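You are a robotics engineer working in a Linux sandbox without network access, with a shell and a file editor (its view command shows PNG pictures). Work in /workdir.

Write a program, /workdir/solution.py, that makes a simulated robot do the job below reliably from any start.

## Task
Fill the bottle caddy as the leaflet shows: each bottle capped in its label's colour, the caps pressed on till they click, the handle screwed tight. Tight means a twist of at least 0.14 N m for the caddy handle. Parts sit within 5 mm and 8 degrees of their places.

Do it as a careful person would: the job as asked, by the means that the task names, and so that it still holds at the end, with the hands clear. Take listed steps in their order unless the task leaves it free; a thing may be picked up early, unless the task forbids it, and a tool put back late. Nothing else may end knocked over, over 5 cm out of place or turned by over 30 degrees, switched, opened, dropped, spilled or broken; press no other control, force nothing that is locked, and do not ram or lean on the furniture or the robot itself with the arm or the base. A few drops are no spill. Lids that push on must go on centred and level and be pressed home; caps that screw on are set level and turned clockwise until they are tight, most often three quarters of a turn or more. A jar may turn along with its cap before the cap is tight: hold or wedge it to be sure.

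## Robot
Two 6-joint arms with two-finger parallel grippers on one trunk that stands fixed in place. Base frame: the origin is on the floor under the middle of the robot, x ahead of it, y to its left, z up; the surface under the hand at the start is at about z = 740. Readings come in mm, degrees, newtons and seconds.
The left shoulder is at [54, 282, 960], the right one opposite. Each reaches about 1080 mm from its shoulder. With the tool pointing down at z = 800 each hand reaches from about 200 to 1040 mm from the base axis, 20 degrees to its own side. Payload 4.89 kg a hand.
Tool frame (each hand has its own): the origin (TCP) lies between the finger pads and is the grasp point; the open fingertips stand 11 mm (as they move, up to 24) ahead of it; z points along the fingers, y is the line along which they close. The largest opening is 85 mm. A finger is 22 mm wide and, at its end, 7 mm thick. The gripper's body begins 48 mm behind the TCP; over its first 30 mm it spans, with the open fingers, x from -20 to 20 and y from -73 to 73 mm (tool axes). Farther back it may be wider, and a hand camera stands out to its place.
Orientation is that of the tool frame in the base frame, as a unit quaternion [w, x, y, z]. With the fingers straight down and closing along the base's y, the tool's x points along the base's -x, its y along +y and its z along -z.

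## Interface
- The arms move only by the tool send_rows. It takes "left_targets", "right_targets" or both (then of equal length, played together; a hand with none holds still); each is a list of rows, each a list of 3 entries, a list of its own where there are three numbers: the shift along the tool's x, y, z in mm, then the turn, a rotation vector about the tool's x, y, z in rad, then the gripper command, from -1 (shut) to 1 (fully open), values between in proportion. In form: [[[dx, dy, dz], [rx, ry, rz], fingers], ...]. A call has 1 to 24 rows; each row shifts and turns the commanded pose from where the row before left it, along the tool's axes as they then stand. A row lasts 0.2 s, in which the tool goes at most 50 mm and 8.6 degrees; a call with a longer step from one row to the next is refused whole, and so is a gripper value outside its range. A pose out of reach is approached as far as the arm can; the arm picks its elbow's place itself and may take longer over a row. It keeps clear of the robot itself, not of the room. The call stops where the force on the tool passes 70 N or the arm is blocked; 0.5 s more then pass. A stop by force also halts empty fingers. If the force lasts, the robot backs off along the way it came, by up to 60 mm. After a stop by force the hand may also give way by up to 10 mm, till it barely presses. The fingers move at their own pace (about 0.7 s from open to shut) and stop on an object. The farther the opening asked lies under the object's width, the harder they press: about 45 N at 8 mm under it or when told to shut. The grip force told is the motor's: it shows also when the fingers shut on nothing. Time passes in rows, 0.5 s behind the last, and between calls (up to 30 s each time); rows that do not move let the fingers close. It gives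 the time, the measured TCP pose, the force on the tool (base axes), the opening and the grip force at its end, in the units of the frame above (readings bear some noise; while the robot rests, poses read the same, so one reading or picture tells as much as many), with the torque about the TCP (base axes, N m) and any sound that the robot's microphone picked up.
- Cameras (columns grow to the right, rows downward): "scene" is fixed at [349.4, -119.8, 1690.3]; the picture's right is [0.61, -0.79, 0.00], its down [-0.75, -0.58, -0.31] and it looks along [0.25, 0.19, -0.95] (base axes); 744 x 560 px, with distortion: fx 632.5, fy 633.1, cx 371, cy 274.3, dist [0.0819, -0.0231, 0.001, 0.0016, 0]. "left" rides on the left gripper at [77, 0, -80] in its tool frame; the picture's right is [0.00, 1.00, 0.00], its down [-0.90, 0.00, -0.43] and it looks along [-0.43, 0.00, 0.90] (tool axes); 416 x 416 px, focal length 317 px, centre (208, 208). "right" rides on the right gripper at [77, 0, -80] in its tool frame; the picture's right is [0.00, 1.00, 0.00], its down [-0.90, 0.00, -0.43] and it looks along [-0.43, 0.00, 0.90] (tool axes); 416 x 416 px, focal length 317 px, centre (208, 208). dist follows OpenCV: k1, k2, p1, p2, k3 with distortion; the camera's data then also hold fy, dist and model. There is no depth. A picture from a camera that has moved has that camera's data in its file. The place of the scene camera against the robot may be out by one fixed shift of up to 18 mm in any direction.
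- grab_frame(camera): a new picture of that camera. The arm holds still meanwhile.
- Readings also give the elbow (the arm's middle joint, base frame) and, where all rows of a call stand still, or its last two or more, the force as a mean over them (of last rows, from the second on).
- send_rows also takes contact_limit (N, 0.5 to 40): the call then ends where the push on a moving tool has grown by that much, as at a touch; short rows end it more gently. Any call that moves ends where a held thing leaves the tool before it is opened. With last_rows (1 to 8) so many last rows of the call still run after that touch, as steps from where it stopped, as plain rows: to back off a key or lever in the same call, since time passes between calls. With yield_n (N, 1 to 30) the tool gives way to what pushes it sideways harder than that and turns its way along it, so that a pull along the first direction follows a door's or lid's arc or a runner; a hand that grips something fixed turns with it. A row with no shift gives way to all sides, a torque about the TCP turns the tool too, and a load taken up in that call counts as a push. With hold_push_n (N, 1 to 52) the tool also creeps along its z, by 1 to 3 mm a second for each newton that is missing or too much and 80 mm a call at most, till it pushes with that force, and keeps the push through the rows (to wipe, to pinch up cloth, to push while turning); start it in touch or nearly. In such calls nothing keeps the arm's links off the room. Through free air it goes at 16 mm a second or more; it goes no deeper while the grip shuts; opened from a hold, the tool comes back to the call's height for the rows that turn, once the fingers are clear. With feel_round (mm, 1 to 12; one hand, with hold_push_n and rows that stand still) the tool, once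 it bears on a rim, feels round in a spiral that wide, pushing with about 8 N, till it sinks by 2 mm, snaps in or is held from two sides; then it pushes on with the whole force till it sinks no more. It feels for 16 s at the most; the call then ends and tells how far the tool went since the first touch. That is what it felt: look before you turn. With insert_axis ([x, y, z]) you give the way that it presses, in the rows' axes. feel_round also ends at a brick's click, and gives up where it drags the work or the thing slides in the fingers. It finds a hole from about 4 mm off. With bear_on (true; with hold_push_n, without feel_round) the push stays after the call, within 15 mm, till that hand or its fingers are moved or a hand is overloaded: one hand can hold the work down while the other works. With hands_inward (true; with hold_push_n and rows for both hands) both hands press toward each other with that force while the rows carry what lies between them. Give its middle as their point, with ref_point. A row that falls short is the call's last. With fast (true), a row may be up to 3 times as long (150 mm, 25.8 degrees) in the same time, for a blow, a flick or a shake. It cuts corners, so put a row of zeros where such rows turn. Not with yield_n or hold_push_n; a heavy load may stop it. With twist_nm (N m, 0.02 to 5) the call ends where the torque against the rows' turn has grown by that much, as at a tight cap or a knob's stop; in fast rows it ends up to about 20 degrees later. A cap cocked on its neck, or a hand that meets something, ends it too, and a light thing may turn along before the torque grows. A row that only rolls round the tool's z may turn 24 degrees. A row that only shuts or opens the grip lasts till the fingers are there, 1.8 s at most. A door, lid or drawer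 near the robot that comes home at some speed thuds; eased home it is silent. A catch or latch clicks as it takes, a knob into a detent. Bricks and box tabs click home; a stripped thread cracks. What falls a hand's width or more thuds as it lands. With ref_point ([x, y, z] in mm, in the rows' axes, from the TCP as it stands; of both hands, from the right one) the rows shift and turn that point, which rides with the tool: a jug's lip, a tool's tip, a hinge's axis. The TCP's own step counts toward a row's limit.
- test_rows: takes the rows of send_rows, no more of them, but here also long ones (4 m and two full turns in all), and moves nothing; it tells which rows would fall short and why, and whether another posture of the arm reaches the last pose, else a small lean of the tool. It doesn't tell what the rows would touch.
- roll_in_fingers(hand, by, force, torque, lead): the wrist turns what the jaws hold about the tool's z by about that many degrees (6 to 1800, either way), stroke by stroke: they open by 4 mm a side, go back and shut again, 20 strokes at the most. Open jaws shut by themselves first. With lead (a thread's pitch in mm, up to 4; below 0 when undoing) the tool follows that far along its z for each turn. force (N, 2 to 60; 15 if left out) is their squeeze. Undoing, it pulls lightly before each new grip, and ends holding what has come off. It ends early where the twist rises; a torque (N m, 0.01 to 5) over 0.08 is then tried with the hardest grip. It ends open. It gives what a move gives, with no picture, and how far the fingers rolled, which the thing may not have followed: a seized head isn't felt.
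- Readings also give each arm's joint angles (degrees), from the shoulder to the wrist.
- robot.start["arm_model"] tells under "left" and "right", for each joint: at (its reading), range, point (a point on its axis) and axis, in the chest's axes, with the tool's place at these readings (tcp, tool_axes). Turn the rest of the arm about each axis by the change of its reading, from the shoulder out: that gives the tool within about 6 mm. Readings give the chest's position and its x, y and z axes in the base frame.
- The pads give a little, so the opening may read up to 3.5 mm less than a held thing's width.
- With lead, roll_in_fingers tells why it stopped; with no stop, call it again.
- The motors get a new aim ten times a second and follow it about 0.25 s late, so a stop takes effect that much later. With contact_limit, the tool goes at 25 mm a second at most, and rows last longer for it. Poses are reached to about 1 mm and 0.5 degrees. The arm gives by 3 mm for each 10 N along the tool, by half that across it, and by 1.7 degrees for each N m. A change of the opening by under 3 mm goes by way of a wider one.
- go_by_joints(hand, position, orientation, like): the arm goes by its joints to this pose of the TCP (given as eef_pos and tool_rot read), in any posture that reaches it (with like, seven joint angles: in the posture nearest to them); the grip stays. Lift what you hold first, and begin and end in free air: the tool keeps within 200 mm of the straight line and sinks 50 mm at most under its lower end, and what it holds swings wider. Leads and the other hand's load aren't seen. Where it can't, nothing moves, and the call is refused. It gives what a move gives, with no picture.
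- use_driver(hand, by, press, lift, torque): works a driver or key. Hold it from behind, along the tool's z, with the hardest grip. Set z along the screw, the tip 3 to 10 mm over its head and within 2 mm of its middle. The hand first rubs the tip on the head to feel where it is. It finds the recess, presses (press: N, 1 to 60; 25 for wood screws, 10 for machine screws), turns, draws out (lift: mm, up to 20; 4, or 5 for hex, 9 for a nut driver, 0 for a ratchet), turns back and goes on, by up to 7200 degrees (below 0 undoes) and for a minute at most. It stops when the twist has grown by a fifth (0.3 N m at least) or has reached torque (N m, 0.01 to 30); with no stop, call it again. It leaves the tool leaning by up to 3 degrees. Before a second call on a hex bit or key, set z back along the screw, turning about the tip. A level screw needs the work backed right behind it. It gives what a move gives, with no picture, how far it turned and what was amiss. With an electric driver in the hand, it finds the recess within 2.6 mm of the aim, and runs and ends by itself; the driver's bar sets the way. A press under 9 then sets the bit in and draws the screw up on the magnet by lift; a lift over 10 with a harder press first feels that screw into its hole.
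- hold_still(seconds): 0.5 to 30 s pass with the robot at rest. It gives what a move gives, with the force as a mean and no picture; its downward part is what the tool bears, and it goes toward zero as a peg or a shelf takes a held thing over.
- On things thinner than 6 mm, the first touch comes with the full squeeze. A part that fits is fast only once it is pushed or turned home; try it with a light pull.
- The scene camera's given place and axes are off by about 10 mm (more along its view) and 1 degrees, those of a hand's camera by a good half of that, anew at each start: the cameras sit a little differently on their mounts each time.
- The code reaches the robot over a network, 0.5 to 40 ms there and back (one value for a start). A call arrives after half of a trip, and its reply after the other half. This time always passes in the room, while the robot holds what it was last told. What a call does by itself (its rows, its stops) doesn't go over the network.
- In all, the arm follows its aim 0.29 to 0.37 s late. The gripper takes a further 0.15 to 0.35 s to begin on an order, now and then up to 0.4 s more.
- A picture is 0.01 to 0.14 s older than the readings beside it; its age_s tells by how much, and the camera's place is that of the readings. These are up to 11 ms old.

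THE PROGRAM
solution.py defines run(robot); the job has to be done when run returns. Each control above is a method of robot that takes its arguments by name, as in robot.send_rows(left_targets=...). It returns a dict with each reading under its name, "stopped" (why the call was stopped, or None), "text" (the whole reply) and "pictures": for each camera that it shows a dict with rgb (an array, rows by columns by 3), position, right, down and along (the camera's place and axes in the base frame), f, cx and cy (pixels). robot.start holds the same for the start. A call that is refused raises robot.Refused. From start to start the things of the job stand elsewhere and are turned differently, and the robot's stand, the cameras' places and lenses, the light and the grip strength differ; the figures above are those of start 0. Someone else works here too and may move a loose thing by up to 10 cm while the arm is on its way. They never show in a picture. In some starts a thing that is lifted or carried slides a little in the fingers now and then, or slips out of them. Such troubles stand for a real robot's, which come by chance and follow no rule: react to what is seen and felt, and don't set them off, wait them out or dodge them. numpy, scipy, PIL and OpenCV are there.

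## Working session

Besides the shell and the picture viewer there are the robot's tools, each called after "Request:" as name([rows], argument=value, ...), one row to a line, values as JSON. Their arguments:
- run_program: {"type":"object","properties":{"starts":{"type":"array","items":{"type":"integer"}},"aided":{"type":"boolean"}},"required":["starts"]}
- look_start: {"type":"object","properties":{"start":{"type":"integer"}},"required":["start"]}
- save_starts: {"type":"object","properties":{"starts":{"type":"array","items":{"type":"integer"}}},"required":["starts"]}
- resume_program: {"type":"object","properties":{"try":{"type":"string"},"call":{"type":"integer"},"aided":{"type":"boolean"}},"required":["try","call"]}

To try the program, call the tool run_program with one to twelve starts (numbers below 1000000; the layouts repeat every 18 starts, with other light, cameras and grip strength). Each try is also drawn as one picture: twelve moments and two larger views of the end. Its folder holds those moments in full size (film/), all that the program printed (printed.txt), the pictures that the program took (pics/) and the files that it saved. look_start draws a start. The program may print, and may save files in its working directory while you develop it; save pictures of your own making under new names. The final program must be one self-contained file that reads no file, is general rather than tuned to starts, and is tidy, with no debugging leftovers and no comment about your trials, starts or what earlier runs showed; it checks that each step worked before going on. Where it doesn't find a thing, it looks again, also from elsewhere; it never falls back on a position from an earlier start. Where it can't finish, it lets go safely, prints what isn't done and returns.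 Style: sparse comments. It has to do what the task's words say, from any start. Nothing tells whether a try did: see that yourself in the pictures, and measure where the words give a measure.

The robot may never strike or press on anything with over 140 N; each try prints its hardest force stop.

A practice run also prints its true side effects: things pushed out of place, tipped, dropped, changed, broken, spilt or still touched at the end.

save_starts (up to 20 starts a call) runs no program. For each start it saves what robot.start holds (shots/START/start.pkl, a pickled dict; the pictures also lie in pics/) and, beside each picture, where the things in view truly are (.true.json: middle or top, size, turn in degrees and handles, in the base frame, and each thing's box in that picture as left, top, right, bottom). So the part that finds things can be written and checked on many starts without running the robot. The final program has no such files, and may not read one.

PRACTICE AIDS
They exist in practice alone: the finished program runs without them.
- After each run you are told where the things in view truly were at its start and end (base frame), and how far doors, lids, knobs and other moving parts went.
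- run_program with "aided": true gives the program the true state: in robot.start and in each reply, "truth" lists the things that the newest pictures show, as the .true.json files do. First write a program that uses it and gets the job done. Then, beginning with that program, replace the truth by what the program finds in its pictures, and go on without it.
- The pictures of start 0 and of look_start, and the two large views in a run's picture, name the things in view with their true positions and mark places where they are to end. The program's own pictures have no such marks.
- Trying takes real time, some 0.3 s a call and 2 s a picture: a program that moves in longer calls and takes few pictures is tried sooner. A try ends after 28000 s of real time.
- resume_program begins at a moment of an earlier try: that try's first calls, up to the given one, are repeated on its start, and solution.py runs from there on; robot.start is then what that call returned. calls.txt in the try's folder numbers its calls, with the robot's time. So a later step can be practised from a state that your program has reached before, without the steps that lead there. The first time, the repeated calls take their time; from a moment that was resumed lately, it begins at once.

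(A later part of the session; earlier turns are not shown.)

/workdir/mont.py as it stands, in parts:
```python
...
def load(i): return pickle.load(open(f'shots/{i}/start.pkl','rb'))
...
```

```bash
cd /workdir; ls; cat probe_lib.py; cat geo.py; cat cal.py; cat mont.py; cat solution.py
```

```text
cal.py
geo.py
mont.py
pics
probe_lib.py
runs
shots
solution.py
start0
t.py
v
import numpy as np, pickle, time
from scipy.spatial.transform import Rotation as Rot

def quat(q): return Rot.from_quat([q[1],q[2],q[3],q[0]])
DOWN=quat([0,0,1,0])
def G(w): return w/42.5-1
def yawed(a, tilt=0, roll=0): return Rot.from_euler('z',a,degrees=True)*DOWN*Rot.from_euler('y',tilt,degrees=True)*Rot.from_euler('x',roll,degrees=True)
SKIP=('pictures','truth','text','arm_model')
class P:
    def __init__(s,robot):
        s.robot=robot; s.r=robot.start; s.shots=[]; s.log=[]
        s.g={h:(1 if s.r[h+'_width']>80 else -1 if s.r[h+'_gripper_force']>20 else G(s.r[h+'_width'])) for h in('left','right')}
    def pos(s,h): return np.array(s.r[h+'_eef_pos'])
    def rot(s,h): return quat(s.r[h+'_tool_rot'])
    def show(s,h,r,tag=''):
        s.r=r
        extra={k:v for k,v in r.items() if k not in SKIP and not k.startswith(('left','right','chest','clock','stopped'))}
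        print(tag,h,r['clock'],r[h+'_eef_pos'],(s.rot(h)*DOWN.inv()).as_euler('zyx',degrees=True).round(1),'F',r[h+'_force'],r.get(h+'_mean force',''),'T',r[h+'_wrist_torque'],'w',r[h+'_width'],r[h+'_gripper_force'],r['stopped'] or '',extra or '')
    def move(s,h,p,R=None,g=None,step=45,pad=0,tag='',**kw):
        p0,R0=s.pos(h),s.rot(h)
        if R is None: R=R0
        if g is None: g=s.g[h]
        s.g[h]=g
        p=np.array(p,float); rv=(R0.inv()*R).as_rotvec()
        n=int(max(1,np.ceil(np.linalg.norm(p-p0)/step),np.ceil(np.degrees(np.linalg.norm(rv))/8)))
        rows=[]
        for i in range(n):
            Ri=R0*Rot.from_rotvec(rv*i/n)
            rows.append([list(Ri.inv().apply((p-p0)/n)),list(rv/n),g])
        rows+=[[[0,0,0],[0,0,0],g]]*pad
        while rows:
            r=s.robot.send_rows(**{h+'_targets':rows[:24]},**kw); rows=rows[24:]
            if r['stopped']: break
        s.show(h,r,tag)
        return r
    def fine(s,h,p,R=None,tol=.5):
        s.move(h,p,R)
        for i in range(3):
            if np.linalg.norm((s.pos(h)-p)[:2])<tol: break
            s.move(h,p,R,tag='  fix')
    def by(s,h,d,**kw): return s.move(h,s.pos(h)+d,**kw)
    def grip(s,h,g): return s.move(h,s.pos(h),g=g,tag='grip')
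    def grab(s,c,tag=''):
        r=s.robot.grab_frame(camera=c)
        d=dict(r['pictures'][c]); d['cam']=c; d['tag']=tag; d['read']={k:v for k,v in s.r.items() if k not in SKIP}; d['truth']=r.get('truth')
        s.shots.append(d); return d
    def save(s): pickle.dump(s.shots,open('shots.pkl','wb'))
import numpy as np, cv2, pickle
from scipy.spatial.transform import Rotation as Rot
from scipy.optimize import least_squares
from scipy.ndimage import map_coordinates
def axes(s):
    C=np.array([s['right'],s['down'],s['along']]).T
    u,_,vt=np.linalg.svd(C); return u@vt
def proj(s,P,m):
    C=axes(s) if 'C' not in s else s['C']; s['C']=C
    q=((P-s['position'])@C-m[:3])@Rot.from_rotvec(m[3:6]).as_matrix()
    f=s['f']*(1+(m[6] if len(m)>6 else 0))
    return q[...,:2]/q[...,2:]*f+[s['cx'],s['cy']]
def caddy_pts(c,g,n=32,eps=0):
    px,py,r,z,L,W=g
    a=np.linspace(0,2*np.pi,n,endpoint=False)
    pts=[];nrm=[]
    for i in(-1.5,-.5,.5,1.5):
        for j in(-.5,.5):
            d=np.c_[np.cos(a),np.sin(a)]
            pts.append([j*py,i*px]+r*d); nrm.append(d)
    t=np.linspace(-.95,.95,30)
    for sg in(-1,1):
        pts.append(np.c_[t*0+sg*W,t*L]); nrm.append(np.tile([-sg,0],(30,1)))
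        pts.append(np.c_[t*W,t*0+sg*L]); nrm.append(np.tile([0,-sg],(30,1)))
    p=np.vstack(pts)+eps*np.vstack(nrm)
    R=np.array([[np.cos(c[2]),-np.sin(c[2])],[np.sin(c[2]),np.cos(c[2])]])
    p=p@R.T+c[:2]
    return np.c_[p,np.full(len(p),z)]
def measure(gray,uv,n,w):
    t=np.arange(-w,w+.01,.5)
    xy=uv[:,None]+t[None,:,None]*n[:,None]
    pr=map_coordinates(gray,[xy[...,1],xy[...,0]],order=1,mode='nearest')
    g=pr[:,2:]-pr[:,:-2]; t=t[1:-1]
    # outermost strong edge
    k=np.argmax(g*np.exp(t/w*0.3),1); k=np.clip(k,1,len(t)-2); i=np.arange(len(uv))
    a,b,c=g[i,k-1],g[i,k],g[i,k+1]
    d=t[k]+0.5*np.clip(0.5*(a-c)/np.minimum(a-2*b+c,-1e-6),-1,1)
    ok=(b>2)&(uv>w+1).all(1)&(uv<414-w).all(1)&(pr.min(1)>45)
    return uv+d[:,None]*n,ok
M0={'left':np.r_[-4.91,0.02,2.34,np.radians([-.47,.49,-.49])],'right':np.r_[5.41,.65,-5.95,np.radians([-.13,.97,-.15])]}
def ray(s,uv,m):
    C=axes(s); d=np.r_[(np.array(uv,float)-[s['cx'],s['cy']])/s['f'],1]
    return s['position']+C@m[:3], C@Rot.from_rotvec(m[3:6]).as_matrix()@d
def onplane(s,uv,m,z,ax=2):
    o,d=ray(s,uv,m); return o+d*(z-o[ax])/d[ax]
def tri(rays):
    A=sum(np.eye(3)-np.outer(d,d)/(d@d) for o,d in rays); b=sum((np.eye(3)-np.outer(d,d)/(d@d))@o for o,d in rays)
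    return np.linalg.solve(A,b)
from geo import *
sh=pickle.load(open('runs/004_start0/shots.pkl','rb'))
for h in('left','right'):
    S=[s for s in sh if s['cam']==h]
    for s in S: s['g']=cv2.GaussianBlur(cv2.cvtColor(s['rgb'],cv2.COLOR_RGB2GRAY).astype(np.float32),(0,0),.7)
    x=np.r_[np.zeros(7),680,-6,np.radians(-3),62,72,23,790,134,76.]
    for it,w in enumerate([16,12,8,5,3,3,2,2]):
        obs=[]
        for s in S:
            uv=proj(s,caddy_pts(x[7:10],x[10:]),x[:7]); n=proj(s,caddy_pts(x[7:10],x[10:],eps=.1),x[:7])-uv; n/=np.linalg.norm(n,axis=1)[:,None]
            e,ok=measure(s['g'],uv,n,w); obs.append((e,n,ok))
        def res(x,split=False):
            P=caddy_pts(x[7:10],x[10:])
            r=[((proj(s,P,x[:7])-e)*n).sum(1)[ok] for s,(e,n,ok) in zip(S,obs)]
            return r if split else np.r_[np.concatenate(r),x[6]*(1e4 if it<5 else 0)]
        o=least_squares(res,x,loss='cauchy',f_scale=w/6,x_scale=np.r_[1,1,1,.004,.004,.004,.004,1,1,.01,np.ones(6)]); x=o.x
        if it in(4,7): print(h,w,'t',x[:3].round(2),'r',np.degrees(x[3:6]).round(2),'f',x[6].round(4),'c',x[7:9].round(2),np.degrees(x[9]).round(2),'g',x[10:].round(2),np.median(abs(o.fun)).round(3),len(o.fun))
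    print([np.median(abs(r)).round(2).item() for r in res(x,True)])
import pickle,cv2,numpy as np,sys
def load(i): return pickle.load(open(f'shots/{i}/start.pkl','rb'))
if __name__=='__main__':
  for g in range(3):
    ims=[load(i)['pictures']['scene']['rgb'] for i in range(g*6,g*6+6)]
    m=np.vstack([np.hstack(ims[0:2]),np.hstack(ims[2:4]),np.hstack(ims[4:6])])
    cv2.imwrite(f'v/m{g}.png',m[...,::-1])
  im=load(0)['pictures']['scene']['rgb']
  cv2.imwrite('v/leaf0.png',cv2.resize(im[0:300,380:744,::-1],None,fx=3.5,fy=3.5,interpolation=cv2.INTER_CUBIC))
import numpy as np, pickle, time
from scipy.spatial.transform import Rotation as Rot

def quat(q): return Rot.from_quat([q[1],q[2],q[3],q[0]])
DOWN=quat([0,0,1,0])
def G(w): return w/42.5-1
def yawed(a, tilt=0, roll=0): return Rot.from_euler('z',a,degrees=True)*DOWN*Rot.from_euler('y',tilt,degrees=True)*Rot.from_euler('x',roll,degrees=True)
SKIP=('pictures','truth','text','arm_model')
class P:
    def __init__(s,robot):
        s.robot=robot; s.r=robot.start; s.shots=[]; s.log=[]
        s.g={h:(1 if s.r[h+'_width']>80 else -1 if s.r[h+'_gripper_force']>20 else G(s.r[h+'_width'])) for h in('left','right')}
    def pos(s,h): return np.array(s.r[h+'_eef_pos'])
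    def rot(s,h): return quat(s.r[h+'_tool_rot'])
    def show(s,h,r,tag=''):
        s.r=r
        extra={k:v for k,v in r.items() if k not in SKIP and not k.startswith(('left','right','chest','clock','stopped'))}
        print(tag,h,r['clock'],r[h+'_eef_pos'],(s.rot(h)*DOWN.inv()).as_euler('zyx',degrees=True).round(1),'F',r[h+'_force'],r.get(h+'_mean force',''),'T',r[h+'_wrist_torque'],'w',r[h+'_width'],r[h+'_gripper_force'],r['stopped'] or '',extra or '')
    def move(s,h,p,R=None,g=None,step=45,pad=0,tag='',**kw):
        p0,R0=s.pos(h),s.rot(h)
        if R is None: R=R0
        if g is None: g=s.g[h]
        s.g[h]=g
        p=np.array(p,float); rv=(R0.inv()*R).as_rotvec()
        n=int(max(1,np.ceil(np.linalg.norm(p-p0)/step),np.ceil(np.degrees(np.linalg.norm(rv))/8)))
        rows=[]
        for i in range(n):
            Ri=R0*Rot.from_rotvec(rv*i/n)
            rows.append([list(Ri.inv().apply((p-p0)/n)),list(rv/n),g])
        rows+=[[[0,0,0],[0,0,0],g]]*pad
        while rows:
            r=s.robot.send_rows(**{h+'_targets':rows[:24]},**kw); rows=rows[24:]
            if r['stopped']: break
        s.show(h,r,tag)
        return r
    def fine(s,h,p,R=None,tol=.5):
        s.move(h,p,R)
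        for i in range(3):
            if np.linalg.norm((s.pos(h)-p)[:2])<tol: break
            s.move(h,p,R,tag='  fix')
    def by(s,h,d,**kw): return s.move(h,s.pos(h)+d,**kw)
    def grip(s,h,g): return s.move(h,s.pos(h),g=g,tag='grip')
    def grab(s,c,tag=''):
        r=s.robot.grab_frame(camera=c)
        d=dict(r['pictures'][c]); d['cam']=c; d['tag']=tag; d['read']={k:v for k,v in s.r.items() if k not in SKIP}; d['truth']=r.get('truth')
        s.shots.append(d); return d
    def save(s): pickle.dump(s.shots,open('shots.pkl','wb'))
def run(robot):
    p=P(robot); p.show=lambda h,r,tag='': setattr(p,'r',r)
    c=[t for t in robot.start['truth'] if t['name']=='bottle caddy'][0]['centre']; c=np.array([c[0],c[1],0])
    for h,sg in(('left',1),('right',-1)): p.move(h,[420,sg*400,1130],yawed(0))
    for h,sg in(('right',-1),('left',1)):
        p.move(h,[450,sg*220,1130],yawed(0)); p.grab(h,'over')
        p.move(h,[560,sg*10,1130],yawed(0)); p.grab(h,'over')
        for dx,dy,z,yaw,tilt,roll in[(-70,-30,960,0,-22,0),(0,0,950,-60,0,0),(20,40,990,0,15,0),(0,0,950,60,0,0)]:
            p.move(h,c+[dx,dy*sg,z],yawed(yaw*sg,tilt,roll)); p.grab(h,'cal')
        for dx,dy,z,yaw in[(50,120,1100,20),(90,270,1100,0),(-80,260,1080,0),(-240,230,1080,0),(-240,50,1080,0)]:
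            p.move(h,c+[dx,dy*sg,z],yawed(yaw*sg)); p.grab(h,'survey')
        p.move(h,[400,sg*420,1130],yawed(0))
    p.save()
```

```bash
cd /workdir; cat > sv.py <<'E'
import pickle,cv2,numpy as np,sys
def sv(i):
    return pickle.load(open(f"runs/{'011' if i<9 else '012'}_start{i}/shots.pkl",'rb'))
def truth(i):
    T={}
    for s in sv(i):
        for t in s['truth'] or []:
            T.setdefault(t['name']+str([round(x/15) for x in t.get('centre',t.get('top'))[:2]]),t)
    return T
def montage(ims,n=4,fn='v/tmp.png'):
    ims=list(ims)
    while len(ims)%n: ims.append(np.zeros_like(ims[0]))
    m=np.vstack([np.hstack(ims[i:i+n]) for i in range(0,len(ims),n)])
    cv2.imwrite(fn,m[...,::-1])
if __name__=='__main__':
    i=int(sys.argv[1]); S=sv(i)
    ims=[s['rgb'][::-1,::-1] for s in S if s['tag']!='cal']
    montage(ims,5)
    for k,t in truth(i).items(): print(t)
E
python sv.py 1
```

```text
{'name': 'bottle caddy', 'centre': [746.0, -24.0, 775.0], 'size': [268.0, 152.0, 71.0], 'yaw': -90.0, 'tilt': 0, 'foot_top_z': [740.0, 811.0]}
{'name': 'small vinegar bottle', 'centre': [746.0, 192.0, 801.0], 'size': [42.0, 42.0, 122.0], 'yaw': 150.0, 'tilt': 0, 'foot_top_z': [740.0, 862.0]}
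{'name': 'small vinegar bottle', 'centre': [563.0, -339.0, 801.0], 'size': [42.0, 42.0, 122.0], 'yaw': -64.0, 'tilt': 0, 'foot_top_z': [740.0, 862.0]}
{'name': 'small soy sauce bottle', 'centre': [857.0, -225.0, 801.0], 'size': [42.0, 42.0, 122.0], 'yaw': -115.0, 'tilt': 0, 'foot_top_z': [740.0, 862.0]}
{'name': 'small soy sauce bottle', 'centre': [646.0, 231.0, 801.0], 'size': [42.0, 42.0, 122.0], 'yaw': 52.0, 'tilt': 0, 'foot_top_z': [740.0, 862.0]}
{'name': 'small fish sauce bottle', 'centre': [472.0, 151.0, 801.0], 'size': [42.0, 42.0, 122.0], 'yaw': -58.0, 'tilt': 0, 'foot_top_z': [740.0, 862.0]}
{'name': 'small fish sauce bottle', 'centre': [720.0, -236.0, 801.0], 'size': [42.0, 42.0, 122.0], 'yaw': 150.0, 'tilt': 0, 'foot_top_z': [740.0, 862.0]}
{'name': 'small cooking oil bottle', 'centre': [517.0, -15.0, 801.0], 'size': [42.0, 42.0, 122.0], 'yaw': 139.0, 'tilt': 0, 'foot_top_z': [740.0, 862.0]}
{'name': 'small cooking oil bottle', 'centre': [578.0, -157.0, 801.0], 'size': [42.0, 42.0, 122.0], 'yaw': 96.0, 'tilt': 0, 'foot_top_z': [740.0, 862.0]}
{'name': 'bottle cap', 'centre': [584.0, -42.0, 749.0], 'size': [28.0, 28.0, 18.0], 'yaw': 154.0, 'tilt': 0, 'foot_top_z': [740.0, 758.0]}
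{'name': 'bottle cap', 'centre': [812.0, 285.0, 749.0], 'size': [28.0, 28.0, 18.0], 'yaw': 89.0, 'tilt': 0, 'foot_top_z': [740.0, 758.0]}
{'name': 'bottle cap', 'centre': [876.0, 46.0, 749.0], 'size': [28.0, 28.0, 18.0], 'yaw': 34.0, 'tilt': 0, 'foot_top_z': [740.0, 758.0]}
{'name': 'bottle cap', 'centre': [632.0, -27.0, 749.0], 'size': [28.0, 28.0, 18.0], 'yaw': -93.0, 'tilt': 0, 'foot_top_z': [740.0, 758.0]}
{'name': 'bottle cap', 'centre': [749.0, -303.0, 749.0], 'size': [28.0, 28.0, 18.0], 'yaw': -84.0, 'tilt': 0, 'foot_top_z': [740.0, 758.0]}
{'name': 'bottle cap', 'centre': [814.0, 165.0, 749.0], 'size': [28.0, 28.0, 18.0], 'yaw': 48.0, 'tilt': 0, 'foot_top_z': [740.0, 758.0]}
{'name': 'bottle cap', 'centre': [566.0, 65.0, 749.0], 'size': [28.0, 28.0, 18.0], 'yaw': 76.0, 'tilt': 0, 'foot_top_z': [740.0, 758.0]}
```

View /workdir/v/tmp.png

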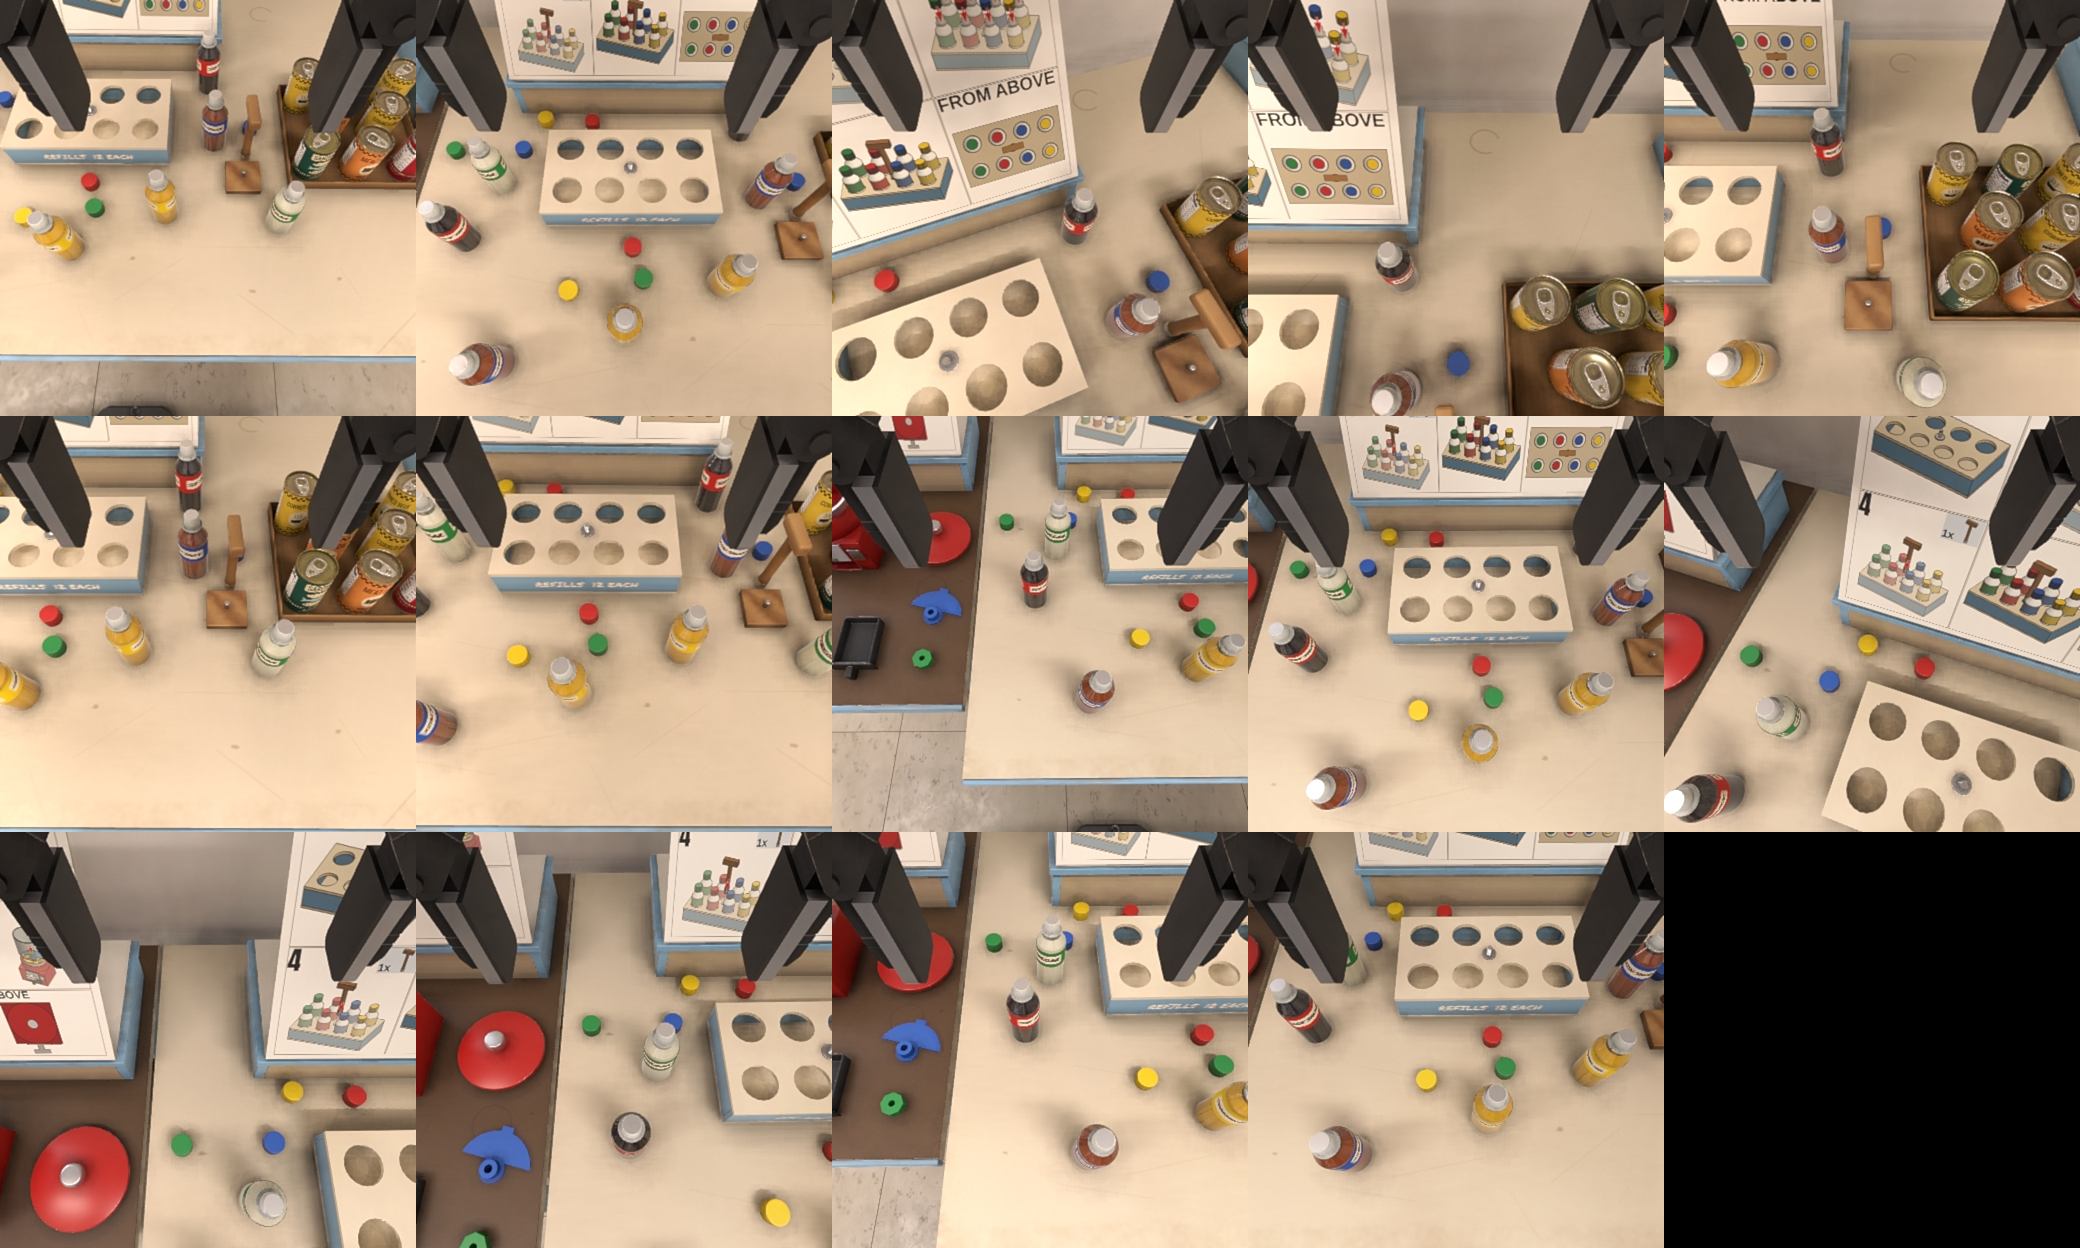

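```bash
cd /workdir; ls shots/1 shots/1/pics runs/011_start1; python - <<'E'
import json,glob
for i in range(18):
    T={}
    for f in glob.glob(f'shots/{i}/pics/*.true.json'):
        d=json.load(open(f))
        if i==1: print(f,str(d)[:600])
        for t in (d if isinstance(d,list) else d['things']):
            T[t['name']+str(t.get('centre'))]=t
    print(i,len(T),sorted(set(t['name'] for t in T.values())))
E
cat runs/011_start1/printed.txt | head -50
```

```text
runs/011_start1:
calls.txt
film
film.png
pics
printed.txt
shots.pkl
solution.py

shots/1:
pics
start.pkl

shots/1/pics:
000_left.json
000_left.png
000_left.true.json
000_right.json
000_right.png
000_right.true.json
000_scene.json
000_scene.png
000_scene.true.json
0 16 ['bottle caddy', 'bottle cap', 'small cooking oil bottle', 'small fish sauce bottle', 'small soy sauce bottle', 'small vinegar bottle']
shots/1/pics/000_scene.true.json {'time_s': 0.0, 'things': [{'name': 'bottle caddy', 'centre': [746.0, -24.0, 775.0], 'size': [268.0, 152.0, 71.0], 'yaw': -90.0, 'tilt': 0, 'foot_top_z': [740.0, 811.0], 'box': [323, 170, 483, 287]}, {'name': 'small vinegar bottle', 'centre': [746.0, 192.0, 801.0], 'size': [42.0, 42.0, 122.0], 'yaw': 150.0, 'tilt': 0, 'foot_top_z': [740.0, 862.0], 'box': [278, 178, 307, 215]}, {'name': 'small vinegar bottle', 'centre': [563.0, -339.0, 801.0], 'size': [42.0, 42.0, 122.0], 'yaw': -64.0, 'tilt': 0, 'foot_top_z': [740.0, 862.0], 'box': [530, 356, 571, 381]}, {'name': 'small soy sauce bottle', 'cen
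shots/1/pics/000_right.true.json {'time_s': 0.0, 'things': [{'name': 'bottle caddy', 'centre': [746.0, -24.0, 775.0], 'size': [268.0, 152.0, 71.0], 'yaw': -90.0, 'tilt': 0, 'foot_top_z': [740.0, 811.0], 'box': [275, 130, 416, 268]}, {'name': 'small vinegar bottle', 'centre': [746.0, 192.0, 801.0], 'size': [42.0, 42.0, 122.0], 'yaw': 150.0, 'tilt': 0, 'foot_top_z': [740.0, 862.0]}, {'name': 'small vinegar bottle', 'centre': [563.0, -339.0, 801.0], 'size': [42.0, 42.0, 122.0], 'yaw': -64.0, 'tilt': 0, 'foot_top_z': [740.0, 862.0], 'box': [53, 0, 137, 43]}, {'name': 'small soy sauce bottle', 'centre': [857.0, -225.0, 801.0], 'si
shots/1/pics/000_left.true.json {'time_s': 0.0, 'things': [{'name': 'bottle caddy', 'centre': [746.0, -24.0, 775.0], 'size': [268.0, 152.0, 71.0], 'yaw': -90.0, 'tilt': 0, 'foot_top_z': [740.0, 811.0], 'box': [0, 162, 58, 274]}, {'name': 'small vinegar bottle', 'centre': [746.0, 192.0, 801.0], 'size': [42.0, 42.0, 122.0], 'yaw': 150.0, 'tilt': 0, 'foot_top_z': [740.0, 862.0], 'box': [62, 198, 115, 262]}, {'name': 'small vinegar bottle', 'centre': [563.0, -339.0, 801.0], 'size': [42.0, 42.0, 122.0], 'yaw': -64.0, 'tilt': 0, 'foot_top_z': [740.0, 862.0]}, {'name': 'small soy sauce bottle', 'centre': [857.0, -225.0, 801.0], 'si
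1 16 ['bottle caddy', 'bottle cap', 'small cooking oil bottle', 'small fish sauce bottle', 'small soy sauce bottle', 'small vinegar bottle']
2 16 ['bottle caddy', 'bottle cap', 'small cooking oil bottle', 'small fish sauce bottle', 'small soy sauce bottle', 'small vinegar bottle']
3 16 ['bottle caddy', 'bottle cap', 'small cooking oil bottle', 'small fish sauce bottle', 'small soy sauce bottle', 'small vinegar bottle']
4 16 ['bottle caddy', 'bottle cap', 'small cooking oil bottle', 'small fish sauce bottle', 'small soy sauce bottle', 'small vinegar bottle']
5 16 ['bottle caddy', 'bottle cap', 'small cooking oil bottle', 'small fish sauce bottle', 'small soy sauce bottle', 'small vinegar bottle']
6 16 ['bottle caddy', 'bottle cap', 'small cooking oil bottle', 'small fish sauce bottle', 'small soy sauce bottle', 'small vinegar bottle']
7 16 ['bottle caddy', 'bottle cap', 'small cooking oil bottle', 'small fish sauce bottle', 'small soy sauce bottle', 'small vinegar bottle']
8 16 ['bottle caddy', 'bottle cap', 'small cooking oil bottle', 'small fish sauce bottle', 'small soy sauce bottle', 'small vinegar bottle']
9 16 ['bottle caddy', 'bottle cap', 'small cooking oil bottle', 'small fish sauce bottle', 'small soy sauce bottle', 'small vinegar bottle']
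10 16 ['bottle caddy', 'bottle cap', 'small cooking oil bottle', 'small fish sauce bottle', 'small soy sauce bottle', 'small vinegar bottle']
11 16 ['bottle caddy', 'bottle cap', 'small cooking oil bottle', 'small fish sauce bottle', 'small soy sauce bottle', 'small vinegar bottle']
12 16 ['bottle caddy', 'bottle cap', 'small cooking oil bottle', 'small fish sauce bottle', 'small soy sauce bottle', 'small vinegar bottle']
13 16 ['bottle caddy', 'bottle cap', 'small cooking oil bottle', 'small fish sauce bottle', 'small soy sauce bottle', 'small vinegar bottle']
14 16 ['bottle caddy', 'bottle cap', 'small cooking oil bottle', 'small fish sauce bottle', 'small soy sauce bottle', 'small vinegar bottle']
15 16 ['bottle caddy', 'bottle cap', 'small cooking oil bottle', 'small fish sauce bottle', 'small soy sauce bottle', 'small vinegar bottle']
16 16 ['bottle caddy', 'bottle cap', 'small cooking oil bottle', 'small fish sauce bottle', 'small soy sauce bottle', 'small vinegar bottle']
17 16 ['bottle caddy', 'bottle cap', 'small cooking oil bottle', 'small fish sauce bottle', 'small soy sauce bottle', 'small vinegar bottle']
```

```bash
cd /workdir; python - <<'E'
from sv import *
ims=[]
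for i in range(0,9):
    S=sv(i)
    ims+=[S[k]['rgb'][::-1,::-1] for k in(11,1,0,8)]
montage(ims[:20],4,'v/a.png')
ims=ims[20:]
for i in range(9,18):
    S=sv(i)
    ims+=[S[k]['rgb'][::-1,::-1] for k in(11,1,0,8)]
montage(ims[:20],4,'v/b.png')
montage(ims[20:36],4,'v/c.png')
montage(ims[36:],4,'v/d.png')
E
```

```text
(no output)
```

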